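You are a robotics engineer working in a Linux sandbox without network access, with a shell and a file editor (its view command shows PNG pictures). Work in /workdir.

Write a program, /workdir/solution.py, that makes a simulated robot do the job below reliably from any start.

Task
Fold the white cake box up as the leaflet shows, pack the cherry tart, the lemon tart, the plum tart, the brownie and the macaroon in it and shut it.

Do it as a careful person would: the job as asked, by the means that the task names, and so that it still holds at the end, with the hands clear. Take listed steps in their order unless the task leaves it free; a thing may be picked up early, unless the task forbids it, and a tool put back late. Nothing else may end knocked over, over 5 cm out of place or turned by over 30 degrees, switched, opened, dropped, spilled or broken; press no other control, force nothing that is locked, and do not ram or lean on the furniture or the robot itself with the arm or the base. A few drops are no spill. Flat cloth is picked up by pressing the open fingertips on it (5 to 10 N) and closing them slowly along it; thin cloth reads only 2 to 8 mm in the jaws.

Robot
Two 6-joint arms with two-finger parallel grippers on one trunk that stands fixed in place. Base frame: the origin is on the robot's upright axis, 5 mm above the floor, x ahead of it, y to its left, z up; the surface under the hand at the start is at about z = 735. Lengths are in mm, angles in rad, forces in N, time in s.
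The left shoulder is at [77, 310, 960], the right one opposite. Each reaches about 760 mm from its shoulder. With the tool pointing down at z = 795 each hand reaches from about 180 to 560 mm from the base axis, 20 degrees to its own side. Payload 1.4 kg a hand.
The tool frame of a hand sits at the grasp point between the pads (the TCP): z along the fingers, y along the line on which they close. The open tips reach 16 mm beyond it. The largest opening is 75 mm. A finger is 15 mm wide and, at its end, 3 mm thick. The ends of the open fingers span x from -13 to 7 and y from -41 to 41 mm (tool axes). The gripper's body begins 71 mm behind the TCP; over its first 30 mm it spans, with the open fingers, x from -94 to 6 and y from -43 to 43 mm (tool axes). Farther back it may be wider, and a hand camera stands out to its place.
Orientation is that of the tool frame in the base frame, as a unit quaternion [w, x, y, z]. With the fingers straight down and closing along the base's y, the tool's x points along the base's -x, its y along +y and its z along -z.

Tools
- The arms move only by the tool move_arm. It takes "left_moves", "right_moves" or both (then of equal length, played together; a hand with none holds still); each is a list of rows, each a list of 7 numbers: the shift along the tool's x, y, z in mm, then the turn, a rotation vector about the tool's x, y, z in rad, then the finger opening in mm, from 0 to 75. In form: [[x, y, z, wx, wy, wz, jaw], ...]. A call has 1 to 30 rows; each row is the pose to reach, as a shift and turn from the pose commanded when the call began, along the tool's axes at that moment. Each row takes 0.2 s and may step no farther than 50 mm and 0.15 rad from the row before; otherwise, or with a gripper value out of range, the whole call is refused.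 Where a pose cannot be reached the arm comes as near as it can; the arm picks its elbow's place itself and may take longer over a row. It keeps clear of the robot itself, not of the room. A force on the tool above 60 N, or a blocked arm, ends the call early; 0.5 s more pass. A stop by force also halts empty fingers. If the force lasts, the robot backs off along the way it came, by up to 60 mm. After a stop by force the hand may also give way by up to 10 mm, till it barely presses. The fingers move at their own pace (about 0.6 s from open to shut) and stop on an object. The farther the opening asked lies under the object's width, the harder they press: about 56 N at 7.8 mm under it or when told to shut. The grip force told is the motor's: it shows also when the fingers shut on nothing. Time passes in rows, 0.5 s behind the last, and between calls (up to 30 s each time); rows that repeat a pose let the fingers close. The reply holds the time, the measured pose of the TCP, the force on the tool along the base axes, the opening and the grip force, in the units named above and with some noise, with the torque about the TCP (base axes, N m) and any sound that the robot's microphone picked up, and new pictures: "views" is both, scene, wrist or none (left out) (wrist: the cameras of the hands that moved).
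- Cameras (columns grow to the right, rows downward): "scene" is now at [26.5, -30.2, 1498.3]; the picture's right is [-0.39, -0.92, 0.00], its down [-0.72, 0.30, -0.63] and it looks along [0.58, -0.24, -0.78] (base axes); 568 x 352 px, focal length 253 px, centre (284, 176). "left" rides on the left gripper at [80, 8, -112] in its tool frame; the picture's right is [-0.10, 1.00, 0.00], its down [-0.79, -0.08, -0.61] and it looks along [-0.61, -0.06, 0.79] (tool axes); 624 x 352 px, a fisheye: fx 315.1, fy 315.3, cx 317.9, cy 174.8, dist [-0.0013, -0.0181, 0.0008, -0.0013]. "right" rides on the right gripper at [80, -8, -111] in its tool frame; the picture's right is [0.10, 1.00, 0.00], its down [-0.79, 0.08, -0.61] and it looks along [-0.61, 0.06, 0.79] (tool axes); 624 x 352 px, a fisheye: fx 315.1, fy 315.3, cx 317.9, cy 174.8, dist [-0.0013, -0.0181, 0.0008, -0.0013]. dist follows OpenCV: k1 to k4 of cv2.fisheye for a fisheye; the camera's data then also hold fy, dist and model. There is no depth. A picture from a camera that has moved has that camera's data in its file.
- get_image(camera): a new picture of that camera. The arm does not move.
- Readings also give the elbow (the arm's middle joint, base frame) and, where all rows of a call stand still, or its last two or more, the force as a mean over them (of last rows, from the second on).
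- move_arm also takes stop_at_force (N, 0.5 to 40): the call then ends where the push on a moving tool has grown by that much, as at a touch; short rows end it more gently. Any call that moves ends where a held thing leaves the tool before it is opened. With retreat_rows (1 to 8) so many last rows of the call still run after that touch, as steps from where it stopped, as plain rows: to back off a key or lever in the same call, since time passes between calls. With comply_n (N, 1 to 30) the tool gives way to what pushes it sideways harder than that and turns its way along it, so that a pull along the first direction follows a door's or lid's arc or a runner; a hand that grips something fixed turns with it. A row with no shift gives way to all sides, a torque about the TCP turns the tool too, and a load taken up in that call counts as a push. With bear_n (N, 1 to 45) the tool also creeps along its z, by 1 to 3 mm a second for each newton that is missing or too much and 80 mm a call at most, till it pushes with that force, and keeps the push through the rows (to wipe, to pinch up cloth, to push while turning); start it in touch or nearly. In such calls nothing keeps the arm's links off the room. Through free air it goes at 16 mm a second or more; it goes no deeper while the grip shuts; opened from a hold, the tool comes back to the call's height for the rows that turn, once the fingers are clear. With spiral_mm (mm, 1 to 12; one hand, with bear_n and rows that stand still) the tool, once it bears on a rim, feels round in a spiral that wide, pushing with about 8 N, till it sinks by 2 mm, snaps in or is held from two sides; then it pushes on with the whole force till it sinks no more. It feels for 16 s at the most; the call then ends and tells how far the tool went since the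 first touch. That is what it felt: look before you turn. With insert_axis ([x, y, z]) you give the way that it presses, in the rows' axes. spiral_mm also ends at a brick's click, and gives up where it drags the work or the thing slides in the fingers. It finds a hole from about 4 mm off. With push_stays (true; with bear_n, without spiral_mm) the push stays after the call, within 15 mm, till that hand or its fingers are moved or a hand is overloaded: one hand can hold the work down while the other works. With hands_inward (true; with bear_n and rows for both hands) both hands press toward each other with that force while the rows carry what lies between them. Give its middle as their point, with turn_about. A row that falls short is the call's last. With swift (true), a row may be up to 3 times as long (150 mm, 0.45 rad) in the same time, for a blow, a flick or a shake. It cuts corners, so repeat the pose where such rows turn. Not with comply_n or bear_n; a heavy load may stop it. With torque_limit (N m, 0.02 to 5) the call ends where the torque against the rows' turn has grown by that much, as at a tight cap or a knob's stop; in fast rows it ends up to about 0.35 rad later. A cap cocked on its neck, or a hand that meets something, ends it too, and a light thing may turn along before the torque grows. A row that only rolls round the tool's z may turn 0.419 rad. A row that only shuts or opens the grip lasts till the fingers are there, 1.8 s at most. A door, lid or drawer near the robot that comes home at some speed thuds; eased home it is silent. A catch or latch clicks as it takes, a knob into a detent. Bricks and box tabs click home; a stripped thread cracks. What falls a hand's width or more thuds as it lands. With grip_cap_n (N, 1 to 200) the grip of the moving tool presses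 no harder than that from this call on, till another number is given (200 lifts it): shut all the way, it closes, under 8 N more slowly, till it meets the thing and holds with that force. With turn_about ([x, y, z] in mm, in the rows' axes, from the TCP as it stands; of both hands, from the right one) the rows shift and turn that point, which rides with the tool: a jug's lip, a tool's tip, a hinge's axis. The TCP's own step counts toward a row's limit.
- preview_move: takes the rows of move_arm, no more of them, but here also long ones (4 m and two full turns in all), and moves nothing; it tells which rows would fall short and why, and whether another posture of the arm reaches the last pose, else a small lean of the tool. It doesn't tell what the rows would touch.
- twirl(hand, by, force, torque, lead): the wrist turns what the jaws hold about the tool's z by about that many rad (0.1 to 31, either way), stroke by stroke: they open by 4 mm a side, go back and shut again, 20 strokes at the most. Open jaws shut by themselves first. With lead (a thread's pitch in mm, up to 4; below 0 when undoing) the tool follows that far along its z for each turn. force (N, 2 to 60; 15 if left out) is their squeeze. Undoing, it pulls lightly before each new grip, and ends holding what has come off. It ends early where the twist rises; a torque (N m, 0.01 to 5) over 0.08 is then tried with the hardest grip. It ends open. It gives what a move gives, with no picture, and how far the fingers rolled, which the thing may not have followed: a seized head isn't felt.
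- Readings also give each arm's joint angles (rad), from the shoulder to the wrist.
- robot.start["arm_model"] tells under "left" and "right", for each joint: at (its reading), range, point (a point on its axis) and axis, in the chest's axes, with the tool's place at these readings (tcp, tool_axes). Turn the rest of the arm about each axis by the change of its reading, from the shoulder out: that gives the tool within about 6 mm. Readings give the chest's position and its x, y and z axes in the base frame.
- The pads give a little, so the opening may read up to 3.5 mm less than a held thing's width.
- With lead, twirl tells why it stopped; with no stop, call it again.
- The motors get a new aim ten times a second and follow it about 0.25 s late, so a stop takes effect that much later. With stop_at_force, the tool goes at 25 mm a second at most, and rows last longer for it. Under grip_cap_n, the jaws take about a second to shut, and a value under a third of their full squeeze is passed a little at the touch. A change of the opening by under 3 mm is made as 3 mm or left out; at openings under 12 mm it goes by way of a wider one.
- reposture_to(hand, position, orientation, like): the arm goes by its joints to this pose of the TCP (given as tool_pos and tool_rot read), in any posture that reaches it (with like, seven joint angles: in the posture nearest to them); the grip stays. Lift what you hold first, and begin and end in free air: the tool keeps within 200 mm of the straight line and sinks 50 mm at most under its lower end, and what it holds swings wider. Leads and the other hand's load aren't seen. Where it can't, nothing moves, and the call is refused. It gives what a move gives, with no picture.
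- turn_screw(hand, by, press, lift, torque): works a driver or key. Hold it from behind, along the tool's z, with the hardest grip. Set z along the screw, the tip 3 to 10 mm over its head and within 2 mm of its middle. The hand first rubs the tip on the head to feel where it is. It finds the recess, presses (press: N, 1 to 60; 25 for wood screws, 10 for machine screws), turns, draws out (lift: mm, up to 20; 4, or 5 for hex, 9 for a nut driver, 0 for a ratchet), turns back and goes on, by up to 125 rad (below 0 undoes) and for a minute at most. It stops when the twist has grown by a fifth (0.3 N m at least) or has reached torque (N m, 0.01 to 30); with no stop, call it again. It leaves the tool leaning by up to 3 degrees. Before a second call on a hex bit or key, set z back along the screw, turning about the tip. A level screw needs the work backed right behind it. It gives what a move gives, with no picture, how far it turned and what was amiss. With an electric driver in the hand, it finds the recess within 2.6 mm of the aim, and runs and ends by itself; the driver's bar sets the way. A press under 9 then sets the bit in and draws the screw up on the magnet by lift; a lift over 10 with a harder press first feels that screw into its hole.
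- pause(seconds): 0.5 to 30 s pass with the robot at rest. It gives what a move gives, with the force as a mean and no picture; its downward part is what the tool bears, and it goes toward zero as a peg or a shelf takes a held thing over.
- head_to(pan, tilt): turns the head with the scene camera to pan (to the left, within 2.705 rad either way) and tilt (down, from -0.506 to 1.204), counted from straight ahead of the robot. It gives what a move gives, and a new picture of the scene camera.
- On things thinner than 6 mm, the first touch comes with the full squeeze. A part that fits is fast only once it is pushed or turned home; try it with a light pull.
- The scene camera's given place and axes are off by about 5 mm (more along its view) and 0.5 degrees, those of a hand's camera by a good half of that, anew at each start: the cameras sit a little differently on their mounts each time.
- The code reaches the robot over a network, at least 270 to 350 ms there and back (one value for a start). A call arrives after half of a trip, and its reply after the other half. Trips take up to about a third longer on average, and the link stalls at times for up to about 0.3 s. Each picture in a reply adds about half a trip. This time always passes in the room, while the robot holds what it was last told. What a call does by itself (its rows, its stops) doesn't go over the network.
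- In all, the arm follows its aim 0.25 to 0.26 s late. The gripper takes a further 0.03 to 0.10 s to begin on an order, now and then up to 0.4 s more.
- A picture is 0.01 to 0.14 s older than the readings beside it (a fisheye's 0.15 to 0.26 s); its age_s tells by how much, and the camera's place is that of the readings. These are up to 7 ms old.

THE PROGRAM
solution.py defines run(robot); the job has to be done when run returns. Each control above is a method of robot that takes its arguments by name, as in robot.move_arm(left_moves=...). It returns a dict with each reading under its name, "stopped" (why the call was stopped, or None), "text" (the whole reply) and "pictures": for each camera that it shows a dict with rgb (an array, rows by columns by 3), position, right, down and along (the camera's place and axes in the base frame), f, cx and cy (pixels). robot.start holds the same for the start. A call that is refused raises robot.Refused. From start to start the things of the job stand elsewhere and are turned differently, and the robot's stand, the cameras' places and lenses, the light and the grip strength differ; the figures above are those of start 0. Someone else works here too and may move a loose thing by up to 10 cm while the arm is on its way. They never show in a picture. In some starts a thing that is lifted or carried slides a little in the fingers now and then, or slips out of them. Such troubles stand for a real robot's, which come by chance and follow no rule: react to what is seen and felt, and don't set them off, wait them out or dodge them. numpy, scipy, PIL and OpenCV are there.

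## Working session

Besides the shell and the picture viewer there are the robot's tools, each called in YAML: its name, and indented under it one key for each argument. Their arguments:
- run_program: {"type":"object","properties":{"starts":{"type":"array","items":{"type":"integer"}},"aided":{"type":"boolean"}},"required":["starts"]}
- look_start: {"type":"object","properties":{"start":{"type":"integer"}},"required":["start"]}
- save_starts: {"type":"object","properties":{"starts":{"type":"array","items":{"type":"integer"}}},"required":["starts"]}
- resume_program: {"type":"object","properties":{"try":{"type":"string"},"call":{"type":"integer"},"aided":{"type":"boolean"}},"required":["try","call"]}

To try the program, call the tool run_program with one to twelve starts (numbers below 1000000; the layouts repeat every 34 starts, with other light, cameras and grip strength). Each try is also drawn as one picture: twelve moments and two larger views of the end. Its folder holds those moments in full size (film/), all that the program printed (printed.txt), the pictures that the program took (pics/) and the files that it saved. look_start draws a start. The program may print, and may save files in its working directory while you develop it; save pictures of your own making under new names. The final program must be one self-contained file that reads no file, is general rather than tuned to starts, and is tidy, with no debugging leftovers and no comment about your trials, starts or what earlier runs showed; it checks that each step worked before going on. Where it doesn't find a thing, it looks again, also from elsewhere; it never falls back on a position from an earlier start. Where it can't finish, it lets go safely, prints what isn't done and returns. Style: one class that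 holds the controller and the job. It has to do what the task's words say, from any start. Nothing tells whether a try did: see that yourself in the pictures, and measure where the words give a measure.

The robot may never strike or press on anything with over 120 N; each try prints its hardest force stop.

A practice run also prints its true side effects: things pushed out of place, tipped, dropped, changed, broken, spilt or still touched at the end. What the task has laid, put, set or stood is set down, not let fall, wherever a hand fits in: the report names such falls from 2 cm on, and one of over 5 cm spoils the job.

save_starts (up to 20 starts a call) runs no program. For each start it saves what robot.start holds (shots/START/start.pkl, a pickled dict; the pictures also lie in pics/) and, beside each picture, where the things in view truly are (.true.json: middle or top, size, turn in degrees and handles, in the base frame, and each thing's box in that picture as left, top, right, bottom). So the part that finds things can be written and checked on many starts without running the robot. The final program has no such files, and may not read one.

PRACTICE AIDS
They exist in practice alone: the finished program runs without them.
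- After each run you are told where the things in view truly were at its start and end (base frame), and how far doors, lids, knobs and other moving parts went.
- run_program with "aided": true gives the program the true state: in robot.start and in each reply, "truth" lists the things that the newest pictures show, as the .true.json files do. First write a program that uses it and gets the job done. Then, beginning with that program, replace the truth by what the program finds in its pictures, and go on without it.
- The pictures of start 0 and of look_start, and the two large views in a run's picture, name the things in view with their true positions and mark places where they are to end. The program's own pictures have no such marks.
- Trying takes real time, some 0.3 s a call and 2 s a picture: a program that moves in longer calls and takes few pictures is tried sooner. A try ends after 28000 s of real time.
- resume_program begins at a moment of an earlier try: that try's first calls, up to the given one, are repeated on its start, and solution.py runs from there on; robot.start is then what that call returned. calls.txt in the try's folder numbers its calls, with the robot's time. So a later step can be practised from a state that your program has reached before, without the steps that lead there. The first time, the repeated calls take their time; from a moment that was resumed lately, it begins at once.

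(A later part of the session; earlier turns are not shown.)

```bash
cd /workdir/dev; python3 - <<'E'
p='p4_fold.py'; t=open(p).read()
a=t.index("    def double_wall(self, pair):")
t=t[:a]+'''    def squeeze_home(self, stance):
        """The jaws, astride the double wall, squeeze it and rock it till its tabs have reached their slots."""
        hand, at = stance.hand, partial(self.fingertip, self.crease('front'), stance)
        low, high = (-3.4, 7), (-3.4, 70)
        self.move(**{hand: [at((-8, 5), -3, 22, (0, -5)), *[at(low, -3, 0, (0, -3))] * 4]}, speed=40, grip=200); rep(self,'left','front',*WATCH)
        for _ in range(3):
            if self.reading[hand + '_gripper_width'] > 12:
                rocking = ((-7, 5), (-7, 5), (0, 15), (10, 20), (10, 20), (10, 20), (0, 5))
                self.move(**{hand: [at(low, tilt, 0, (0, -press)) for tilt, press in rocking]}, speed=45, hold=1); rep(self,'left','front',*WATCH)
        reply = self.move(**{hand: [at(low, 0, 0), *[at(low, 0, 40)] * 3, at(high, 0, 40)]}, speed=80, hold=2, views='both'); rep(self,'left','front',*WATCH)
        self.see(reply, 'front', 'inner')

    def press_home(self):
        """Both fingertips press on the top of the double wall till its tabs click."""
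        points = self.obstacles(box=False)
        holds = [Hold(hand, 0, -81, heading, pitch) for pitch in (10, 20, 30) for hand in HANDS for heading in (-90, 90)]
        room, hold = self.roomiest(holds, lambda option: self.room(option.hand, [self.holding(option, 41, PRESS), self.holding(option, 72)], points))
        if room < 0:
            raise Trouble('the top of the front wall is out of reach')
        at = partial(self.holding, hold)
        self.park(OTHER[hold.hand])
        self.hover(hold.hand, lambda: at(72))
        self.move(**{hold.hand: [at(72), at(47), at(41)._replace(speed=25), at(41, PRESS)]}, speed=70, hold=3)
        if self.clicks < 2:
            self.move(**{hold.hand: [at(41, 44)]}, hold=4)
        self.see(self.move(**{hold.hand: [at(41), at(72)]}, speed=70, hold=2, views='both'))

    def double_wall(self, pair):
        """Rolls the inner wall down, if it is not, and locks its tabs in the floor."""
        def down():
            return self.angle('front') + self.angle('top') + self.angle('inner') > 245

        holder, roller = pair
        stance = self.upright(roller)[1]
        if down():
            self.park(holder.hand)
            self.hover(roller.hand, lambda: self.fingertip(self.crease('front'), stance, (-8, 70), 0, 46))
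            self.move(**{roller.hand: [self.fingertip(self.crease('front'), stance, (-8, z), 0, 46) for z in (70, 8)]}, speed=80)
        else:
            self.roll_down(holder, roller)
        self.squeeze_home(stance)
        if self.clicks < 2 and not down():
            raise Trouble('the inner wall did not stay down')
        self.loosen(**LOCKED)
        self.press_home()
        if self.clicks < 2:
            raise Trouble('the tabs did not click home')

    # ------------------------------------------------------------------ the back wall

    def raise_ways(self, wing, stance):
        """A hand takes the lid by a wing, swings it up about the back crease, lets it back to where it rests and leaves.

        The wing pivots in the jaws, so that the hand turns less than the lid, by the lag.
        """
        hinge, frame, side = self.crease('back'), self.crease(wing), np.sign(PANELS[wing][1][0])

        def at(angle, lag, lift=0., jaw=0., height=11.):
            swung = hinge @ pose(about([1, 0, 0], max(0., angle - self.angle('back')))) @ inverse(hinge) @ frame
            return self.fingertip(swung, stance._replace(along=9 * side, pitch=stance.flip * side * lag), (0, height), 0, jaw, (0, lift))

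        lag = stance.pitch
        swing = finer([(0, lag, 0), (12, lag, 6), (28, lag, 6), (52, 14, 4), (76, 28, 4), (76, 28, 4), (58, 28, 2), (40, 28, 0)], 3)
        return ([at(0, lag, 0, 40, 62), at(0, lag, 0, 40), *[at(0, lag)] * 4], [at(*point) for point in swing],
                [*[at(40, 28, 0, 36)] * 4, at(40, 28, 0, 36, 70)])

    def raise_stances(self):
        """A hold on the floor for the left hand, and a wing with a stance at it for the right one."""
        points, chosen = self.obstacles(box=False), {}

        def room(option):
            take, swing, leave = self.raise_ways(*option)
            least = self.room('right', [take[0], *swing[::6], leave[-1]], points)
            if least > 0:
                aside = -30 * np.sign(PANELS[option[0]][1][0])
                holds = [Hold('left', aside, v, heading, pitch) for v in (40, 25) for pitch in (30, 38) for heading in (-90, -60, -120)]
                own, chosen[option] = self.roomiest(holds, lambda hold: self.room(
                    'left', [self.holding(hold, 0, PRESS)], points, swing[12]) if self.ease('left', self.holding(hold, 65)) > 0 else -1)
                least = min(least, own)
            return least

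        options = [(wing, stance) for stance in self.stances(['right'], [0], (0, 12, -12)) for wing in ('wingR', 'wingL')]
        least, option = self.roomiest(options, room)
        return least, (chosen.get(option), option)

    def raise_back(self, choice):
        hold, option = choice
        self.park('right')
        self.hold_down(hold)
        for _ in range(2):
            if self.angle('back') < 25:
                self.hover('right', lambda: self.raise_ways(*option)[0][0])
                take, swing, leave = self.raise_ways(*option)
                self.move(right=take + swing[:13], speed=60); rep(self,'right','back','back','lid','wingR','wingL')
                self.move(right=swing[13:], speed=60); rep(self,'right','back','back','lid','wingR','wingL')
                reply = self.move(right=leave, speed=80, hold=2, views='both'); rep(self,'right','back','back','lid','wingR','wingL')
                self.loosen(back=(38, 8))
                self.see(reply, 'back', 'lid')
        if self.angle('back') < 25:
            raise Trouble('the back wall did not come up')
        self.park('right')
        self.lift_off('left')
'''
t=t.replace('''        self.loosen(front=(89, 2), top=(80, 4), inner=(99, 4), sideR=(89, 2), sideL=(89, 2), fearR=(90, 1), fearL=(90, 1))
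''','''        self.loosen(**LOCKED)
        self.park(holder.hand)
''')
old='''        for step, jaw, angle in [(tilt, *path[0][1:])] * 4 + path[1:]:
            pinch = jaw - (9 + flat * step / 4) * (angle < last_angle - 5 or not through)
            ways.append(at(step, jaw, press=PRESS)._replace(jaw=float(np.clip(pinch, last_jaw * through, 75))))
'''
new='''        for k, (step, jaw, angle) in enumerate([(tilt, *path[0][1:])] * 4 + path[1:]):
            pinch = jaw - (9 + flat * step / 4) * (angle < last_angle - 5 or not through)
            ways.append(at(step, 75 if flat and k < 4 else jaw, press=PRESS)._replace(jaw=float(np.clip(pinch, last_jaw * through, 75))))
'''
assert old in t; t=t.replace(old,new)
open(p,'w').write(t)
p='p0_head.py'; t=open(p).read()
t=t.replace('''# Angles from which''','''# Angles and spreads of the creases that the locked front wall holds.
LOCKED = {'front': (89, 1), 'top': (81, 1), 'inner': (98, 1), 'sideR': (88.5, 1), 'sideL': (88.5, 1), 'fearR': (90, 1), 'fearL': (90, 1)}

# Angles from which''').replace("'top': (122, 50)","'top': (135, 52)")
open(p,'w').write(t)
p='p8_job.py'; t=open(p).read()
t=t.replace("['front', 'top', 'inner'], self.roll","['front', 'inner'], self.roll"); open(p,'w').write(t)
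E
cd ..; dev/nt.sh 055_24 160 190;  dev/part.sh 055_24 188 'back wall up' 'back wall up'
```

```text
160 see 0.81 wingR=88 
160 FOLD THE LEFT WING IN r-1/25/-12 room 14 cpu 0
166 bend wingL plan 75 jaw 37 w 36 g 0.1
167 see 0.84 wingL=-1 
172 bend wingL plan 74 jaw 37 w 37 g 0.0
173 see 0.80 wingL=2 
177 bend wingL plan 78 jaw 36 w 47 g 8.9
178 see 0.81 wingL=35 moved [-2.8 4.7 -1.6] 
180 bend wingL plan 158 jaw 15 w 16 g 0.1
181 see 0.81 wingL=86 
181 FOLD THE FLAP IN r-1/0/0 room 36 cpu 0
185 bend flap plan 74 jaw 37 w 52 g 9.0
186 see 0.73 flap=36 
187 bend flap plan 112 jaw 37 w 36 g 0.1
188 see 0.71 flap=60 
188 FOLD THE BACK WALL UP ((left 0 0 -90 28) r-1/0/24) room 30 cpu 0
190 see 0.78 ERR top 89/79
```

resume_program:
  try: "055_start24"
  call: 188
  aided: true

```text
start 24: the program ran to its end; ended at 920 s after 21 calls; force stops 0; side effects: none; picture: runs/066_start24/film.png
truly, at the start (base frame, mm): white cake box middle [458.0, -119.0, 751.0], turned 168.0 degrees; cherry tart middle [326.0, 176.0, 773.0], turned -88.0 degrees; white cake box inside top [458.0, -120.0, 753.0], turned 168.0 degrees; lemon tart middle [324.0, 256.0, 773.0], turned -51.0 degrees; plum tart middle [322.0, 336.0, 773.0], turned -14.0 degrees; brownie middle [400.0, 214.0, 774.0], turned -80.0 degrees; macaroon middle [398.0, 304.0, 774.0], turned -88.0 degrees; cooling board middle [361.0, 257.0, 756.0], turned 2.0 degrees; white cake box right front ear middle [367.0, 12.0, 751.0], turned to 0.0 degrees (shut 90.0, open 0.0); white cake box right side middle [344.0, -94.0, 751.0], turned to 0.0 degrees (shut 90.0, open 0.0); white cake box right back ear middle [322.0, -198.0, 751.0], turned to 0.0 degrees (shut 90.0, open 0.0); white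 cake box front wall middle [481.0, -14.0, 751.0], turned to -0.0 degrees (shut 90.0, open 0.0); white cake box wall top middle [486.0, 10.0, 751.0], turned to -0.0 degrees (shut 90.0, open 0.0); white cake box inner wall middle [490.0, 33.0, 751.0], turned to 0.0 degrees (shut 90.0, open 0.0); white cake box back wall middle [436.0, -223.0, 751.0], turned to -0.0 degrees (shut 90.0, open 0.0); white cake box right lid wing middle [309.0, -303.0, 751.0], turned to 0.0 degrees (shut 90.0, open 0.0)
truly, at the end (base frame, mm): white cake box middle [430.0, -122.0, 751.0], turned -162.0 degrees; cherry tart middle [326.0, 176.0, 773.0], turned -88.0 degrees; white cake box inside top [430.0, -123.0, 753.0], turned -162.0 degrees; lemon tart middle [324.0, 256.0, 773.0], turned -51.0 degrees; plum tart middle [322.0, 336.0, 773.0], turned -14.0 degrees; brownie middle [400.0, 214.0, 774.0], turned -80.0 degrees; macaroon middle [398.0, 304.0, 774.0], turned -88.0 degrees; white cake box right lid wing middle [403.0, -343.0, 798.0], turned to 88.7 degrees (shut 90.0, open 0.0); cooling board middle [361.0, 257.0, 756.0], turned 2.0 degrees; white cake box lid flap middle [517.0, -397.0, 805.0], turned to 60.1 degrees (shut 90.0, open 0.0); white cake box lid middle [490.0, -314.0, 783.0], turned to -30.2 degrees (shut 90.0, open 0.0); white cake box right back ear middle [385.0, -224.0, 772.0], turned to 88.9 degrees (shut 90.0, open 0.0); white cake box right side middle [337.0, -151.0, 772.0], turned to 89.2 degrees (shut 90.0, open 0.0); white cake box back wall middle [461.0, -220.0, 763.0], turned to 35.4 degrees (shut 90.0, open 0.0); white cake box left lid wing middle [579.0, -287.0, 798.0], turned to 86.4 degrees (shut 90.0, open 0.0)
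truly, parts that move: white cake box right front ear turns from 90 (shut) to 0 (open) degrees: 0 at the start, 0 to 107.4 on the way, 89.5 at the end; white cake box right side turns from 90 (shut) to 0 (open) degrees: 0 at the start, 0 to 92.4 on the way, 89.2 at the end; white cake box right back ear turns from 90 (shut) to 0 (open) degrees: 0 at the start, 0 to 89.4 on the way, 88.9 at the end; white cake box front wall turns from 90 (shut) to 0 (open) degrees: -0 at the start, -0 to 90.9 on the way, 89.4 at the end; white cake box wall top turns from 90 (shut) to 0 (open) degrees: -0 at the start, -0 to 94.3 on the way, 79 at the end; white cake box inner wall turns from 90 (shut) to 0 (open) degrees: 0 at the start, 0 to 103 on the way, 99.8 at the end; white cake box back wall turns from 90 (shut) to 0 (open) degrees: -0 at the start, -2.2 to 88.9 on the way, 35.4 at the end; white cake box right lid wing turns from 90 (shut) to 0 (open) degrees: 0 at the start, 0 to 159.2 on the way, 88.7 at the end
```

```bash
cd /workdir; dev/nt.sh 066_24; cat dev/p5_plan.py; sed -n 1,22p dev/p3_survey.py;  sed -n '/def survey/,$p' dev/p3_survey.py
```

```text
188 SLIDE [415.8 -73.5 191.6] -> [445. -125. 201.]
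188 grip (sideR r+1/0/0) 13 of 13
189 see 0.53 ERR top 89/79
192 see 0.61 ERR top 89/79
192 FOLD THE BACK WALL UP ((left -30 40 -90 38) (wingR r-1/0/0)) room 24 cpu 10
196 see 0.88 ERR top 90/79
198 see 0.85 ERR top 90/79
199 [[29, 105], [29, 105]] 50 F [4. 12. -8.] w 2.0 g 57.2 [89, -38, 90, 86] [433.0, -123.0, 752.0] 0
200 [[81, 66], [82, 66]] 14 F [2. -3. -10.] w 2.2 g 56.6 [57, -43, 91, 86] [433.0, -123.0, 752.0] 1
201 [[41, 128], [41, 128]] 12 F [-1. 1. -1.] w 36.1 g 0.0 [33, -23, 89, 86] [433.0, -123.0, 751.0] 0
201 see 0.90 back=25 lid=-14 moved [-3.7 4.4 -1.8] ERR top 89/79 ERR back 25/33 ERR lid -14/-23
202 see 0.89 ERR top 89/79 ERR back 26/33 ERR lid -16/-23
203 [[46, 97], [46, 97]] 36 F [0. 8. -13.] w 2.0 g 57.3 [88, -51, 89, 86] [429.0, -120.0, 754.0] 2
204 [[94, 49], [94, 50]] -2 F [1. -5. -8.] w 2.2 g 56.8 [52, -52, 90, 86] [429.0, -121.0, 755.0] 2
205 [[69, 121], [69, 121]] -3 F [-1. 1. -1.] w 36.1 g 0.0 [36, -30, 89, 86] [429.0, -121.0, 751.0] 0
205 see 0.86 back=26 lid=-20 moved [-4.7 2.5 -0.9] ERR top 89/79 ERR back 26/36 ERR lid -20/-30
209 END t 920 cpu 21

    # ------------------------------------------------------------------ moving the box to where the arms reach

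    @staticmethod
    def laid(places, points):
        """Points of the box frame, seen from above, for each place (x, y, yaw) of the box."""
        spots = (places[:, 0] + 1j * places[:, 1])[:, None] + np.exp(1j * places[:, 2:]) * (points[:, 0] + 1j * points[:, 1])
        return np.dstack([spots.real, spots.imag])

    def footing(self, places):
        """For places of the box: how far it keeps from other things, and how far its floor and all of it are on the table."""
        points = apply(inverse(self.box()), self.box_points())[:, :2]
        hull = points[ConvexHull(points).vertices]
        outline = cells(self.laid(places, finer([*hull, hull[0]], 6)))
        floor = cells(self.laid(places, np.array(PANELS['floor'][3])))
        return sample(self.free, outline).min(1), sample(self.table, floor).min(1), sample(self.table, outline).min(1)

    def slide_path(self, target):
        """Places along the shortest clear way for the box to the target; None if there is none."""
        middle = apply(inverse(self.box()), self.box_points()).mean(0, keepdims=True)
        ends = np.array([self.x[PLACE], target])
        ends[:, :2] = self.laid(ends, middle)[:, 0]
        turn, paths = wrapped(target[2] - self.x[5]), []
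        for by in [turn] + [turn - 2 * np.pi * np.sign(turn)] * int(abs(turn) > 2):
            ends[1, 2] = ends[0, 2] + by
            for dx, dy, share in product(range(-120, 121, 30), range(-120, 121, 30), (.5, .1, .9)):
                via = np.array([*ends[:, :2].mean(0) + [dx, dy], ends[0, 2] + by * share])
                paths.append(finer([ends[0], via, ends[1]], 6 + int(4 * abs(turn))))
        paths = np.array(sorted(paths, key=lambda path: np.linalg.norm(np.diff(path, axis=0) * [1, 1, 150], axis=1).sum()))
        places = paths.reshape(-1, 3)
        places[:, :2] = self.laid(places, -middle)[:, 0]
        free, floor, _ = (part.reshape(len(paths), -1) for part in self.footing(places))
        clear = (free.min(1) > min(free[0, 0] - 1, 12)) & (floor.min(1) > min(floor[0, 0] - 1, -60))
        return places.reshape(paths.shape)[clear.argmax()] if clear.any() else None

    def pinching(self, grip, place, height=18, jaw=0):
        """The jaws upright round a wall of the box, if that lay at the place."""
        name, stance = grip
        x = self.x.copy()
        x[PLACE] = place
        return self.fingertip(self.box(x) @ inverse(self.box()) @ self.crease(name), stance,
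                              (-3.4 if name == 'front' else 1, height), 0, jaw)

    def slide_grip(self, path):
        """The wall and stance by which the box gets farthest along a path, and that part of the path."""
        points, best = self.obstacles(box=False), (1, None)
        own = self.box_points()
        at_first = np.vstack([points, own[own[:, 2] > self.x[2] + 75], self.contents()])
        walls = [name for name in ('sideR', 'sideL', 'front') if self.angle(name) > 70]
        for stance, name in product(self.stances(('right', 'left'), (0, 35, -35), (0, 15, 28)), walls):
            if self.room(stance.hand, [self.pinching((name, stance), path[0], z, 44) for z in (18, 70)], at_first) > 3:
                count = 0
                while count < len(path) and self.room(
                        stance.hand, [self.pinching((name, stance), path[count], z) for z in (18, 70)], points) > 3:
                    count += 1
                best = max(best, (count, (name, stance)), key=lambda item: item[0])
                if count == len(path):
                    break
        return best[1], path[:best[0]]

    def slide(self, target):
        """Takes the box by a standing wall and slides it to a place, with new grips as they are needed."""
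        for _ in range(6):
            if np.linalg.norm(target[:2] - self.x[:2]) < 8 and abs(wrapped(target[2] - self.x[5])) < .05:
                return
            path = self.slide_path(target)
            grip, path = (None, None) if path is None else self.slide_grip(path)
            if grip is None:
                break
            hand, at = grip[1].hand, partial(self.pinching, grip)
            self.calibrate(hand)
            self.park(OTHER[hand])
            self.hover(hand, lambda: at(self.x[PLACE], 70, 44))
            if np.linalg.norm(path[0, :2] - self.x[:2]) > 10:
                continue
            here, there = self.x[PLACE], path[-1]
            self.move(**{hand: [at(here, 70, 44), at(here, 18, 44), at(here)]}, speed=80, hold=5, grip=25)
            if self.reading[hand + '_gripper_width'] > 14:
                raise Trouble('the jaws did not close on the wall')
            self.move(**{hand: [at(place) for place in path[1:]]}, speed=70, hold=2)
            self.x[PLACE] = there
            self.see(self.move(**{hand: [at(there, 18, 44)] * 3 + [at(there, 70, 44)]}, speed=80, hold=2, grip=200, views='both'))
        raise Trouble('the box cannot be slid to where the arms reach it')

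    def drag(self, step):
        """Draws the flat blank under a fingertip to the nearest place where the step has ample room."""
        shifts = np.array(sorted(product(range(-120, 121, 15), range(-120, 121, 15), [0]), key=np.linalg.norm))[1:]
        places = self.x[PLACE] + shifts
        free, floor, _ = self.footing(places + 10 * unit(shifts))
        shift = next((shift + 10 * unit(shift) for shift, place, clear in zip(shifts, places, np.minimum(free, floor))
                      if clear > 15 and self.prospects(place, [step]) > 1.4), None)
        if shift is None:
            raise Trouble('there is no place at which the arms reach the flat box')
        points = self.obstacles(box=False)

        def ways(option):
            hand, lean = option
            spot = self.box_points().mean(0) + (CARD / 2 + .1 * lean) * UP
            R, force = self.downward(hand, spot, lean=lean), -12 * UP

            def at(offset, push=0 * UP):
                return Way(pose(R, spot + offset - R @ TIP), 0., np.r_[push, np.cross(R @ TIP, push)])

            return [at(60 * UP), at(5 * UP), at(-UP)._replace(speed=30), at(0, force), at(0, force + 4 * unit(shift)),
                    at(shift, force + 4 * unit(shift)), at(shift, force), at(shift + 3 * UP), at(shift + 70 * UP)]

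        room, option = self.roomiest(product(('right', 'left'), (20, 35, 45)), lambda each: self.room(each[0], ways(each), points))
        if room < 0:
            raise Trouble('the flat box is out of reach')
        hand = option[0]
        self.calibrate(hand)
        self.hover(hand, lambda: ways(option)[0])
        reply = self.move(**{hand: ways(option)}, speed=60, hold=2, views='both')
        self.x[PLACE] += shift
        self.loosen(20, 8)
        self.see(reply)

    def prospects(self, place, steps):
        """For how many of the steps in a row there is room with the box at a place; the fraction tells how much."""
        saved, least, count = self.x, AMPLE, 0
        self.x = saved.copy()
        self.x[PLACE] = place
        for step in steps:
            room = step.plan()[0]
            if room < ENOUGH + 5:
                break
            least, count = min(least, room), count + 1
        self.x = saved
        return count and count + least / AMPLE / 2

    def best_place(self, steps):
        """A free place for the box at which the most steps can be done; None if the first can be done nowhere."""
        shifts = np.array(list(product(range(-75, 136, 15), range(-225, 126, 25), np.radians(range(-40, 41, 8)))))
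        places = WORKPLACE + shifts
        free, floor, whole = self.footing(places)
        cost = ((shifts / [30, 60, .22]) ** 2).sum(1) + np.clip(20 - whole, 0, 60) / 12
        places = places[[i for i in np.argsort(cost) if free[i] > 18 and floor[i] > 8]]
        best, few = (0, None), [*places[:24], *places[24:300:8], *places[300::25]]
        for count, place in enumerate([*few, *places[24:]]):
            if best[0] > len(steps) or best[0] and count >= len(few):
                break
            merit = self.prospects(place, steps)
            if merit > best[0] and self.slide_path(place) is not None:
                best = (merit, place)
        return best[1]

    def make_room(self, steps):
        """Moves the box if the first of the steps lacks room. Returns how the hands stand for that step."""
        room, choice = steps[0].plan()
        if room < ENOUGH:
            if max(self.angle('sideR'), self.angle('sideL')) < 70:
                self.drag(steps[0])
            elif (place := self.best_place(steps)) is not None:
                self.slide(place)
            room, choice = steps[0].plan()
        if room < 0:
            raise Trouble('the arms do not reach')
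        return choice

    def calibrate(self, hand):
        """Learns a hand's true pose from two looks at the box, before that hand first works."""
        if hand in self.calibrated:
            return
        self.park(OTHER[hand])
        found, brightest = False, self.robot.start['pictures'][hand]['rgb']
        spot = min(apply(self.box(), [[0, -110, 0], [0, 0, 0]]), key=lambda point: np.linalg.norm(point - PARKED[hand].pose[:3, 3]))
        looks = [(205, (0, 40, -40, 80, -80)), (260, (70, -70, 40, -40, 0)), (190, (-30, 30, 0)), (200, (30, 60, -60, 0))]
        for count, (distance, rolls) in enumerate(looks):
            if found and count > 1:
                break
            reply = self.travel(hand, self.vantage(hand, spot, distance, rolls), 75., hold=2, views='both')
            brightest = np.maximum(brightest, reply['pictures'][hand]['rgb'])
            found = found or self.find_fingertips(hand, {**reply['pictures'][hand], 'rgb': brightest})
            self.see(reply)
            self.learn_white(self.views({hand: reply['pictures'][hand]})[0])
        self.calibrated.add(hand)

    # ------------------------------------------------------------------ the table and what is on it

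    def from_above(self, view, places, height):
    def survey(self):
        """Parks the arms, finds the flat blank and maps the table, turning the head if need be."""
        self.move(speed=250, **{hand: [Way(self.forward(hand, q)[0], 75.) for q in np.linspace(
            self.joints(hand), self.solve(hand, PARKED[hand].pose), 12)] for hand in HANDS})
        for pan in (-.15, -.5, .25):
            views = self.views(self.call('head_to', pan=pan, tilt=1.)['pictures'])
            x, P, tally = self.fit(views, self.likely_states(views[0], np.radians(np.arange(0, 360, 3)))[0], (12, 9, 6, 6))
            if self.sound(tally):
                self.x, self.P = x, P
                self.map_table(views[0])
                self.calibrate('right')
                self.map_table(views[0])
                self.learn_white(views[0])
                self.find_pastries(views[0])
                return
        raise Trouble('the flat box is not to be seen')
```

```bash
cd /workdir/dev; python3 - <<'E'
p='p4_fold.py'; t=open(p).read()
a=t.index("    def raise_ways(self, wing, stance):"); b=t.index("    def raise_stances(self):")
t=t[:a]+'''    def raise_ways(self, wing, stance):
        """A hand takes the lid by a wing, swings it up about the back crease, lets it back to where it rests and leaves."""
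        hinge, frame = self.crease('back'), self.crease(wing)

        def at(angle, lift=0., jaw=0., height=11.):
            swung = hinge @ pose(about([1, 0, 0], max(0., angle - self.angle('back')))) @ inverse(hinge) @ frame
            return self.fingertip(swung, stance, (0, height), 0, jaw, (0, lift))

        swing = finer([(0, 0), (12, 7), (28, 7), (50, 4), (72, 4), (72, 4), (54, 2), (37, 0)], 3)
        return [at(0, 0, 40, 62), at(0, 0, 40), *[at(0)] * 5], [at(*point) for point in swing], [*[at(37, 0, 36)] * 4, at(37, 0, 36, 70)]

'''+t[b:]
t=t.replace('''        options = [(wing, stance) for stance in self.stances(['right'], [0], (0, 12, -12)) for wing in ('wingR', 'wingL')]
''','''        options = [(wing, Stance('right', flip, 9 * side, flip * side * backward))
                   for backward in (28, 18) for wing, side in (('wingR', 1), ('wingL', -1)) for flip in (1, -1)]
''').replace("self.move(right=take + swing[:13], speed=60)","self.move(right=take + swing[:13], speed=60, grip=30)").replace("self.move(right=leave, speed=80, hold=2, views","self.move(right=leave, speed=80, hold=2, grip=200, views")
open(p,'w').write(t)
E
cd ..; rm -f /tmp/*.png; python3 dev/ov.py 2 1 066_24:rs:189; dev/part.sh 055_24 188 'back wall up' 'back wall up'
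```

```text
(no output)
```

resume_program:
  try: "055_start24"
  call: 188
  aided: true

```text
start 24: the program ran to its end; ended at 920 s after 22 calls; force stops 0; side effects: none; picture: runs/067_start24/film.png
truly, at the start (base frame, mm): white cake box middle [458.0, -119.0, 751.0], turned 168.0 degrees; cherry tart middle [326.0, 176.0, 773.0], turned -88.0 degrees; white cake box inside top [458.0, -120.0, 753.0], turned 168.0 degrees; lemon tart middle [324.0, 256.0, 773.0], turned -51.0 degrees; plum tart middle [322.0, 336.0, 773.0], turned -14.0 degrees; brownie middle [400.0, 214.0, 774.0], turned -80.0 degrees; macaroon middle [398.0, 304.0, 774.0], turned -88.0 degrees; cooling board middle [361.0, 257.0, 756.0], turned 2.0 degrees; white cake box right front ear middle [367.0, 12.0, 751.0], turned to 0.0 degrees (shut 90.0, open 0.0); white cake box right side middle [344.0, -94.0, 751.0], turned to 0.0 degrees (shut 90.0, open 0.0); white cake box right back ear middle [322.0, -198.0, 751.0], turned to 0.0 degrees (shut 90.0, open 0.0); white cake box front wall middle [481.0, -14.0, 751.0], turned to -0.0 degrees (shut 90.0, open 0.0); white cake box wall top middle [486.0, 10.0, 751.0], turned to -0.0 degrees (shut 90.0, open 0.0); white cake box inner wall middle [490.0, 33.0, 751.0], turned to 0.0 degrees (shut 90.0, open 0.0); white cake box back wall middle [436.0, -223.0, 751.0], turned to -0.0 degrees (shut 90.0, open 0.0); white cake box right lid wing middle [309.0, -303.0, 751.0], turned to 0.0 degrees (shut 90.0, open 0.0)
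truly, at the end (base frame, mm): white cake box middle [436.0, -125.0, 751.0], turned -160.0 degrees; cherry tart middle [326.0, 176.0, 773.0], turned -88.0 degrees; white cake box inside top [436.0, -127.0, 753.0], turned -160.0 degrees; lemon tart middle [324.0, 256.0, 773.0], turned -51.0 degrees; plum tart middle [322.0, 336.0, 773.0], turned -14.0 degrees; brownie middle [400.0, 214.0, 774.0], turned -80.0 degrees; macaroon middle [398.0, 304.0, 774.0], turned -88.0 degrees; white cake box right lid wing middle [415.0, -334.0, 826.0], turned to 88.7 degrees (shut 90.0, open 0.0); white cake box lid flap middle [528.0, -375.0, 866.0], turned to 58.9 degrees (shut 90.0, open 0.0); cooling board middle [361.0, 257.0, 756.0], turned 2.0 degrees; white cake box lid middle [503.0, -307.0, 811.0], turned to -1.3 degrees (shut 90.0, open 0.0); white cake box right back ear middle [396.0, -230.0, 772.0], turned to 88.4 degrees (shut 90.0, open 0.0); white cake box right side middle [345.0, -159.0, 772.0], turned to 89.1 degrees (shut 90.0, open 0.0); white cake box back wall middle [472.0, -223.0, 762.0], turned to 30.0 degrees (shut 90.0, open 0.0); white cake box left lid wing middle [589.0, -270.0, 826.0], turned to 86.5 degrees (shut 90.0, open 0.0)
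truly, parts that move: white cake box right front ear turns from 90 (shut) to 0 (open) degrees: 0 at the start, 0 to 89.5 on the way, 89.5 at the end; white cake box right side turns from 90 (shut) to 0 (open) degrees: 0 at the start, 0 to 89.2 on the way, 89.1 at the end; white cake box right back ear turns from 90 (shut) to 0 (open) degrees: 0 at the start, 0 to 88.4 on the way, 88.4 at the end; white cake box front wall turns from 90 (shut) to 0 (open) degrees: -0 at the start, -0 to 89.4 on the way, 89.4 at the end; white cake box wall top turns from 90 (shut) to 0 (open) degrees: -0 at the start, -0 to 79 on the way, 79 at the end; white cake box inner wall turns from 90 (shut) to 0 (open) degrees: 0 at the start, 0 to 99.9 on the way, 99.8 at the end; white cake box back wall turns from 90 (shut) to 0 (open) degrees: -0 at the start, -0 to 76.3 on the way, 30 at the end; white cake box right lid wing turns from 90 (shut) to 0 (open) degrees: 0 at the start, 0 to 90.3 on the way, 88.7 at the end
```

```bash
cd /workdir; dev/nt.sh 067_24
```

```text
188 SLIDE [415.8 -73.5 191.6] -> [445. -125. 201.]
188 grip (sideR r+1/0/0) 13 of 13
189 see 0.56 ERR top 89/79
192 see 0.63 ERR top 90/79
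192 FOLD THE BACK WALL UP ((left -30 40 -90 38) (wingR r-1/9/-28)) room 28 cpu 7
196 see 0.87 ERR top 90/79
198 see 0.80 ERR top 89/79
199 [[21, 112], [21, 112]] 44 F [3. 5. -2.] w 2.2 g 29.4 [73, 0, 90, 86] [436.0, -126.0, 751.0] 0
200 [[83, 79], [83, 79]] 9 F [-0. -1. -1.] w 2.2 g 29.6 [38, -1, 89, '-'] [436.0, -126.0, 751.0] 0
201 [[48, 126], [48, 126]] 9 F [0. 1. -1.] w 36.4 g 0.0 [26, -1, 89, 86] [436.0, -126.0, 751.0] 0
201 see 0.88 back=20 lid=7 ERR top 89/79 ERR back 20/26 ERR lid 7/-1
202 see 0.84 ERR top 89/79 ERR back 21/26 ERR lid 5/-1
203 [[17, 112], [17, 112]] 47 F [2. 7. -2.] w 2.5 g 29.6 [76, -2, 90, 86] [436.0, -126.0, 751.0] 0
204 [[77, 82], [77, 82]] 14 F [3. -2. -3.] w 2.2 g 29.6 [43, -1, 90, 86] [436.0, -125.0, 751.0] 0
205 [[39, 126], [39, 126]] 14 F [-1. 1. -1.] w 36.4 g 0.1 [30, -1, 89, 86] [436.0, -125.0, 751.0] 0
205 see 0.89 back=25 lid=5 ERR top 89/79 ERR back 25/30 ERR lid 5/-1
205 FAIL the back wall did not come up ['raise_back:1375']
210 END t 919 cpu 18
```

View /tmp/a.png

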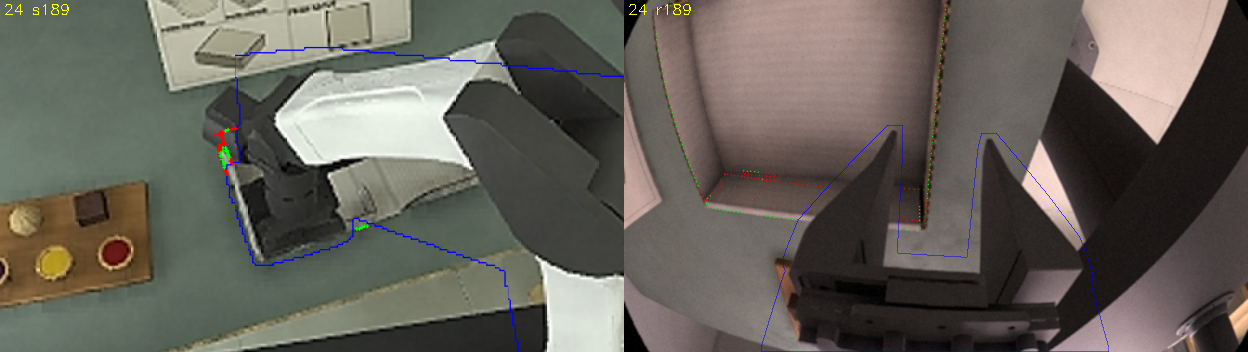

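```bash
cd /workdir/dev; python3 - <<'E'
p='p4_fold.py'; t=open(p).read()
def rep(old,new):
    global t
    assert old in t, old
    t=t.replace(old,new)
rep("(50, 4), (72, 4), (72, 4), (54, 2), (37, 0)], 3)","(56, 4), (85, 4), (85, 4), (60, 2), (35, 0)], 3)")
rep("[*[at(37, 0, 36)] * 4, at(37, 0, 36, 70)]","[*[at(35, 0, 36)] * 4, at(35, 0, 36, 70)]")
rep("for backward in (28, 18)","for backward in (33, 24)")
a=t.index("        for _ in range(2):\n            if self.angle('back') < 25:"); b=t.index("            raise Trouble('the back wall did not come up')")
t=t[:a]+'''        self.hover('right', lambda: self.raise_ways(*option)[0][0])
        take, swing, leave = self.raise_ways(*option)
        self.move(right=take + swing, speed=60, grip=30)
        reply = self.move(right=leave, speed=80, hold=2, grip=200, views='both')
        self.loosen(back=(35, 8))
        self.see(reply, 'back')
        if self.angle('back') + self.angle('lid') < 27:
'''+t[b:]
rep('''    def balance(self, hand, at, tilt):''','''    def side_stance(self, pick):
        """Of the sides still to be folded, the one that pick (max or min) takes by its room."""
        names = sorted(('sideR', 'sideL'), key=self.angle)
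        plans = {name: self.flap_stance(name) for name in names[:1 + int(self.angle(names[1]) < 74)]}
        name = pick(sorted(plans, reverse=True), key=lambda each: min(plans[each][0], AMPLE))
        return plans[name][0], (name, plans[name][1])

    def balance(self, hand, at, tilt):''')
rep('''        if self.clicks < 2:
            raise Trouble('the tabs did not click home')
''','''        if self.clicks < 2:
            raise Trouble('the tabs did not click home')
        self.rims = self.rim_points(locked=True)
''')
rep("            step /= 2 if off * last < 0 else 1\n            if abs(off) < .2 or step < .4:\n                break\n","            step /= 2 if off * last < 0 else 1\n            if abs(off) < .2 or step < .5:\n                break\n")
open(p,'w').write(t)
p='p2_see.py'; t=open(p).read()
rep('''    def rim_points():
        """Points round each panel: its index, u, v, the outward normal and the panel beyond (-1 at a cut edge)."""
        rows = []
        for index, name in enumerate(NAMES):
            for outline in [PANELS[name][3]] + SLOTS * (name == 'floor'):
''','''    def rim_points(locked=False):
        """Points round each panel: its index, u, v, the outward normal and the panel beyond (-1 at a cut edge).

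        Once the front wall is locked, its inner wall and the slots no longer stand out.
        """
        rows = []
        for index, name in enumerate(NAMES):
            for outline in [PANELS[name][3]] * (name != 'inner' or not locked) + SLOTS * (name == 'floor' and not locked):
''')
open(p,'w').write(t)
p='p8_job.py'; t=open(p).read()
rep('''        sides = [flap('fold the right side up', 'sideR'), flap('fold the left side up', 'sideL')]
        return [*sorted(sides, key=lambda step: -min(step.plan()[0], ENOUGH)),
''','''        def side(what, pick):
            return Step(what, ['sideR', 'sideL'], partial(self.side_stance, pick), lambda choice: self.fold_flap(*choice))

        return [side('fold one side up', max), side('fold the other side up', min),
''')
open(p,'w').write(t)
p='p5_plan.py'; t=open(p).read()
a=t.index("        free, floor, _ = self.footing(places + 10 * unit(shifts))"); b=t.index("            raise Trouble('there is no place at which the arms reach the flat box')")
t=t[:a]+'''        free, floor, _ = self.footing(np.vstack([places + 10 * unit(shifts), self.x[PLACE]]))
        best, shift = 0, None
        for i in np.flatnonzero((free > min(free[-1] - 1, 12))[:-1] & (floor[:-1] > 15)):
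            merit = self.prospects(places[i], [step])
            if merit > best + .03:
                best, shift = merit, shifts[i] + 10 * unit(shifts[i])
            if best > 1.4:
                break
        if shift is None:
'''+t[b:]
open(p,'w').write(t)
p='p3_survey.py'; t=open(p).read()
rep('''                self.find_pastries(views[0])
                return
''','''                self.find_pastries(views[0])
                with suppress(Trouble):
                    self.calibrate('left')
                return
''')
rep('''        self.park(OTHER[hand])
        found, brightest''','''        found, brightest''')
rep('''            reply = self.travel(hand, self.vantage(hand, spot, distance, rolls), 75., hold=2, views='both')
''','''            vantage = self.vantage(hand, spot, distance, rolls)
            self.park(OTHER[hand])
            reply = self.travel(hand, vantage, 75., hold=2, views='both')
''')
open(p,'w').write(t)
p='p0_head.py'; t=open(p).read()
rep("from collections import namedtuple\n","from collections import namedtuple\nfrom contextlib import suppress\n")
open(p,'w').write(t)
p='p7_shut.py'; t=open(p).read()
rep("min(self.angle('back') + .8 * self.angle('lid') - 8, 62)","np.clip(self.angle('back') + .8 * self.angle('lid') - 8, 23, 62)")
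open(p,'w').write(t)
E
cat p6_pack.py; cat fake.py fk.sh
```

```text
    # ------------------------------------------------------------------ finding the pastries

    def learn_white(self, view):
        """Notes the colour in which a camera shows the empty floor of the box."""
        floor = apply(self.box(), self.skin['floor'])[None, :, :2]
        rgb, shown = self.from_above(view, floor, self.x[2] + CARD)
        if shown.mean() > .3:
            self.white.setdefault(view[0], np.median(rgb[shown], 0))

    def looks(self, view, kind):
        """For each pixel its colour, and how much that is like a pastry's: from -1 to 1, and 0 where it is hidden."""
        name, picture, _, mask = view
        red, green, blue = np.log((cv2.GaussianBlur(picture['rgb'].astype(np.float32), (0, 0), .7) + 8) / (self.white[name] + 8)).T
        colour = np.array([red - green, green - blue, (red + green + blue) / 3]).T
        odds = {each: (1 + (((colour - mean) / spread) ** 2).sum(2) / 12) ** -7.5 / np.prod(spread)
                for each, (mean, spread) in COLOURS.items()}
        likeness = ((2 * odds[kind] + sum(odds[each] for each in IN_GLARE.get(kind, ()))) / (sum(odds.values()) + .02) - 1) * (1 - mask)
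        return np.dstack([colour, np.pad(likeness[1:-1, 1:-1], 1)]).astype(np.float32)

    def spot(self, view, kind, places):
        """How well a pastry shows at the best of the places (x, y, z, yaw), and that place made exact."""
        looks, camera = self.looks(view, kind), self.camera(*view[:2])

        def pixels(points):
            return project(view[1], apply(inverse(camera), points))

        def merits(spots, near):
            face = PASTRIES[kind].face @ about(UP, near[3]).T
            rim = face[ConvexHull(pixels(near[:3] + face), qhull_options='QJ').vertices]
            rim, middle = finer([*rim, rim[0]], 32 // len(rim) or 1)[1:], (rim.max(0) + rim.min(0)) / 2
            rings = np.array([sample(looks, pixels(spots[:, None] + middle + scale * (rim - middle)))
                              for scale in (.35, .7, .86, .95, 1.05, 1.14, 1.3, 1.6)])
            patch = (rings[:4, ..., 3] - rings[4:, ..., 3]).mean((0, 2)) / 2
            edge = np.linalg.norm((rings[3] - rings[4]) * [2, 2, 1, 0], axis=2)
            return patch * (.6 + .8 * (edge / (edge + .5)).mean(1))

        likeness = sample(cv2.blur(looks[..., 3], (5, 5)), pixels(places[None, :, :3] + PASTRIES[kind].face.mean(0)))[0]
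        places = places[np.argsort(-likeness)[:1500]]
        best = places[merits(places[:, :3], np.median(places[:30], 0)).argmax()]
        axes = np.array([[1, 0, 0], [0, 1, 0], 3 * unit(best[:3] + 15 * UP - camera[:3, 3]) * (view[0] != 'scene')])
        level, shifts = best[2], np.array(list(product((0, -1, 1, -2, 2), repeat=3))) @ axes
        for size in (3, 1.5, 1.5, .7):
            spots, trials = best[:3] + size * shifts, []
            for turn in range(-4, 5) if kind == 'brownie' else [0]:
                near = best + [0, 0, 0, 3.5 * size * turn]
                merit = merits(spots, near) - ((spots[:, 2] - level) / 30) ** 2
                trials.append((merit.max(), np.r_[spots[merit.argmax()], near[3]]))
            merit, best = max(trials, key=lambda trial: trial[0])
        return merit, best

    def contents(self):
        """Points all over the pastries that are in the box."""
        return apply(self.box(), np.vstack([np.zeros((0, 3)), *self.packed.values()]))

    @staticmethod
    def pastry_points(kind, place):
        return apply(pose(about(UP, place[3]), place[:3]), filled(PASTRIES[kind].body))

    def in_box(self, places):
        return np.all(np.abs((places[..., :2] - self.x[:2]) @ self.box()[:2, :2]) < PANELS['floor'][3][1], -1)

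    def note_pastry(self, kind, place):
        self.loose.pop(kind, None)
        if self.in_box(place):
            self.packed[kind] = apply(inverse(self.box()), self.pastry_points(kind, place))
        else:
            self.loose[kind] = place

    def find_pastries(self, view):
        """Looks all over the table for the pastries that are not yet known to be in the box."""
        level = self.x[2] + np.where(self.in_box(GRID), CARD, BOARD * self.board)
        places, self.loose = np.dstack([GRID, level, 0 * level])[::2, ::2][self.table[::2, ::2] > 0], {}
        for kind in PASTRIES:
            if kind not in self.packed:
                taken = np.vstack([self.contents(), *(self.pastry_points(*item) for item in self.loose.items())])
                merit, place = self.spot(view, kind, places[cdist(places[:, :2], taken[::3, :2]).min(1, initial=99) > 12])
                if merit > .17:
                    self.note_pastry(kind, place)

    def find_near(self, hand, reply, kind, place):
        """Finds a pastry exactly in a hand's picture, close to where it should be."""
        places = np.array([[dx, dy, 0, 0] for dx, dy in product(range(-36, 37, 4), repeat=2)]) + place
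        merit, found = self.spot(self.views({hand: reply['pictures'][hand]})[0], kind, places)
        if merit < .3 or np.linalg.norm(found[:2] - place[:2]) > 25:
            raise Trouble(f'the {kind} is not where it was')
        self.note_pastry(kind, found)

    # ------------------------------------------------------------------ packing

    @staticmethod
    def gripping(grasp, height=0., jaw=0.):
        R = about(UP, grasp.heading) @ about([0, 1, 0], -grasp.pitch) @ np.diag([-1., 1, -1])
        return Way(pose(R, grasp[:3] + (11 + grasp.pitch / 12 + height) * UP) @ pose(p=5 * UP - TIP), float(jaw))

    def carrying(self, start, end):
        """Waypoints that take a held pastry up from one grasp and across to above another."""
        return [self.gripping(Grasp(*grasp)._replace(z=self.x[2] + CARRY)) for grasp in np.linspace(start, end, 7)]

    @staticmethod
    def grasps(hand, place, pitch, step):
        """Grasps at a place (x, y, z, yaw), a step apart in heading; those that point away from the shoulder first."""
        out = place[:3] - SHOULDER[hand]
        natural = np.degrees(np.arctan2(out[1], out[0]))
        turns = np.arange(-180, 180, step) + (place[3] - natural) % step
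        return [Grasp(*place[:3], natural + turn, pitch) for turn in sorted(turns, key=abs) if abs(turn) < 110]

    def grasp_room(self, hand, grasp, jaw, points):
        """The room for a hand at a pastry, where little has to do."""
        ways = [self.gripping(grasp, height, jaw) for height in (0, 25, 55)]
        return 3.5 * min(self.room(hand, ways, points), apply(ways[0].pose, np.vstack(BODY))[:, 2].min() - self.x[2])

    def berth(self, hand):
        """The next free place in the box: the corners, from the one farthest from the hand's shoulder, then the middle."""
        berths = apply(self.box(), np.insert(np.array(BERTHS, float), 2, CARD, 1))
        berths[:4] = berths[np.argsort(-np.linalg.norm(berths[:4] - SHOULDER[hand], axis=1))]
        return berths[cdist(berths[:, :2], self.contents()[:, :2]).min(1, initial=27).argmax()]

    def pack_stances(self, kind):
        """The hand, its grasp of a pastry where that lies, and its grasp where it sets it down in the box."""
        if kind not in self.loose:
            return AMPLE, None
        place, chosen = self.loose[kind], {}
        board = np.insert(GRID[self.board & (np.linalg.norm(GRID - place[:2], axis=2) > 60)][::5], 2, self.x[2] + BOARD, 1)
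        points = np.vstack([self.scenery['standing'], self.box_points(), self.contents(), board,
                            *(self.pastry_points(*item) for item in self.loose.items() if item[0] != kind)])
        points = points[points[:, 2] > self.x[2] + 6]

        def room(option):
            hand, pitch = option
            least, start = self.roomiest(self.grasps(hand, place, pitch, 90 if kind == 'brownie' else 15),
                                         lambda grasp: self.grasp_room(hand, grasp, PASTRIES[kind].width + 24, points))
            if least < 0:
                return least

            def end_room(end):
                own = self.grasp_room(hand, end, PASTRIES[kind].width + 12, points)
                return own if own < 0 else min(own, 3.5 * self.room(hand, self.carrying(start, end), points))

            own, end = self.roomiest(self.grasps(hand, np.r_[self.berth(hand), 0], min(pitch, 48), 15), end_room)
            chosen[option] = (hand, start, end)
            return min(least, own)

        hands = sorted(HANDS, key=lambda hand: np.linalg.norm(place[:3] - SHOULDER[hand]))
        least, option = self.roomiest(product(hands, (25, 35, 15, 44, 5, 52, 59)), room)
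        return least, chosen.get(option)

    def take(self, kind):
        """Looks at a pastry from ever closer and grips it. Returns the hand and the grasps, as pack_stances does."""
        for height in (50, 30, 30, 30, 30):
            room, choice = self.pack_stances(kind)
            if room < 0 or choice is None:
                raise Trouble(f'no hand gets at the {kind}')
            hand, start, _ = choice
            at = partial(self.gripping, start, jaw=PASTRIES[kind].width + 24)
            off = np.linalg.norm(gap(self.goal[hand].pose, at(30).pose) * [1, 1, 1, 40, 40, 40])
            if off < 12:
                self.move(**{hand: [at(30), at(0), at(0), at(0, jaw=0)]}, speed=80, hold=8, grip=2.5)
                if not -11 < self.reading[hand + '_gripper_width'] - PASTRIES[kind].width < 8:
                    raise Trouble(f'the jaws did not close on the {kind}')
                return choice
            self.calibrate(hand)
            self.park(OTHER[hand])
            ways = [at(height)] if off < 45 else self.route(hand, at(height).pose, at(height).jaw)
            self.find_near(hand, self.move(**{hand: ways}, hold=2, views='wrist'), kind, self.loose[kind])
        raise Trouble(f'the {kind} keeps moving')

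    def set_down(self, hand, kind, grasp):
        at = partial(self.gripping, grasp)
        self.move(**{hand: [self.carrying(grasp, grasp)[0], at(10), at(-2)._replace(speed=25)]}, speed=80, hold=1)
        jaw = PASTRIES[kind].width + 12
        return self.move(**{hand: [at(0, jaw)] * 6 + [at(40, jaw), at(52, 70)]}, speed=80, hold=2, views='wrist')

    def pack(self, kind, _):
        """Takes a pastry from wherever it lies now and sets it down in the box."""
        self.park(*HANDS)
        reply = self.call('get_image', camera='scene')
        self.see(reply)
        self.find_pastries(self.views(reply['pictures'])[0])
        if kind in self.loose:
            hand, start, end = self.take(kind)
            berth = apply(inverse(self.box()), end[:3])
            reply = self.move(**{hand: self.carrying(start, end)}, speed=110, hold=2, views='both')
            if self.reading[hand + '_gripper_width'] < 18:
                raise Trouble(f'the {kind} slipped out of the jaws')
            try:
                self.see(reply)
                if np.linalg.norm(apply(self.box(), berth) - end[:3]) > 25:
                    raise Trouble('the box has moved')
            except Trouble:
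                self.move(**{hand: self.carrying(end, start)}, speed=110)
                self.set_down(hand, kind, start)
                raise
            end = Grasp(*apply(self.box(), berth), *end[3:])
            self.find_near(hand, self.set_down(hand, kind, end), kind, np.array(end[:4]))
        if kind not in self.packed:
            raise Trouble(f'the {kind} is not to be seen')
"""kinematic stand-in for the robot, to catch slips in the code before a real try"""
import sys,pickle,copy; sys.path.insert(0,'/workdir'); sys.path.insert(0,'/workdir/dev')
import numpy as np, json, os
import solution as S
import glob
def scene_reply(n):
    f=f'/workdir/shots/{n%34}/parked.pkl'
    if not os.path.exists(f):
        for g in sorted(glob.glob('/workdir/runs/0[5-9]*/log.pkl')+glob.glob('/workdir/runs/[1-9]*/log.pkl')):
            if int(g.split('start')[1].split('/')[0])%34==n%34:
                r=[r for k,r,e in pickle.load(open(g,'rb')) if k=='head_to']
                if r: pickle.dump(r[0],open(f,'wb')); break
    return pickle.load(open(f,'rb'))
class FDev(S.Dev):
    def calibrate(s,h): pass
class Fake:
    Dev=FDev
    def head_to(s,**k): return {**s.rep(),'pictures':scene_reply(s.n)['pictures']}
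    get_image=head_to
    class Refused(Exception): pass
    fake=True
    def __init__(s,n):
        s.n=n; n%=34; s.cap={}
        s.start=pickle.load(open(f'/workdir/shots/{n}/start.pkl','rb'))
        s.start['truth']=[t for c in('scene','left','right') for t in json.load(open(f'/workdir/shots/{n}/pics/000_{c}.true.json'))['things']]
        s.r={k:v for k,v in s.start.items() if k!='pictures'}; s.k=S.CakeBoxPacker(s); s.T={h:s.k.forward(h,s.k.aim[h])[0] for h in S.HANDS}; s.a=dict(s.k.aim); s.r['t']=0.
        if hasattr(S,'STATE'):
            import base64,zlib; st=pickle.loads(zlib.decompress(base64.b64decode(S.STATE))); s.r=dict(st['reading'],text='',stopped=None); s.T={h:s.k.forward(h,st['aim'][h])[0] for h in S.HANDS}; s.a=dict(st['aim'])
    def rep(s): return {**s.r,'pictures':{}}
    def move_arm(s,views=None,**kw):
        for h in S.HANDS:
            rows=kw.get(h+'_moves')
            if not rows: continue
            s.cap[h]=kw.get('grip_cap_n',s.cap.get(h))
            assert len(rows)<=30; prev=np.eye(4); n=len(rows)
            for r in rows:
                M=S.pose(S.rotation(r[3:6]),r[:3]); g=S.gap(prev,M); prev=M
                assert np.linalg.norm(g[:3])<=50 and np.linalg.norm(g[3:])<=.15,g
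                assert 0<=r[6]<=75
                S.SPAN+=[[-.06],[.06]]; q=s.k.solve(h,s.T[h]@M); S.SPAN-=[[-.06],[.06]]
                assert q is not None; s.a[h]=np.clip(s.a[h],q-S.JOINT_LAG,q+S.JOINT_LAG)
            s.T[h]=s.T[h]@M; s.r[h+'_joint angles']=np.insert(s.a[h],2,0).tolist(); s.r[h+'_tool_pos']=s.k.forward(h,s.a[h])[0][:3,3].tolist(); s.r[h+'_gripper_width']=max(r[6],40*(s.cap.get(h)==2.5))
        s.r['t']+=n*.2+.9
        return s.rep()
    def __getattr__(s,n): return lambda **k: s.rep()
if __name__=='__main__':
    os.chdir('/tmp')
    for a in sys.argv[1:]:
        f=Fake(int(a)); s=S.run(f); print('== start',a); print('\n'.join(l for l in s.lines if not any(w in l for w in os.environ.get('HIDE','  bend').split(','))))
#!/bin/bash
# compact fake runs, two at a time
cd /workdir; export OMP_NUM_THREADS=1 OPENBLAS_NUM_THREADS=1
printf '%s\n' "$@" | xargs -P2 -I{} sh -c 'python3 dev/fake.py {} > /tmp/fk_{}.txt 2>&1'
for n in "$@"; do echo "== $n: $(grep -E 'SLIDE|EXC|grip|END|Error|DRAG' /tmp/fk_$n.txt | sed 's/  */ /g' | tr '\n' ';' | cut -c1-${W:-420})"; done
```

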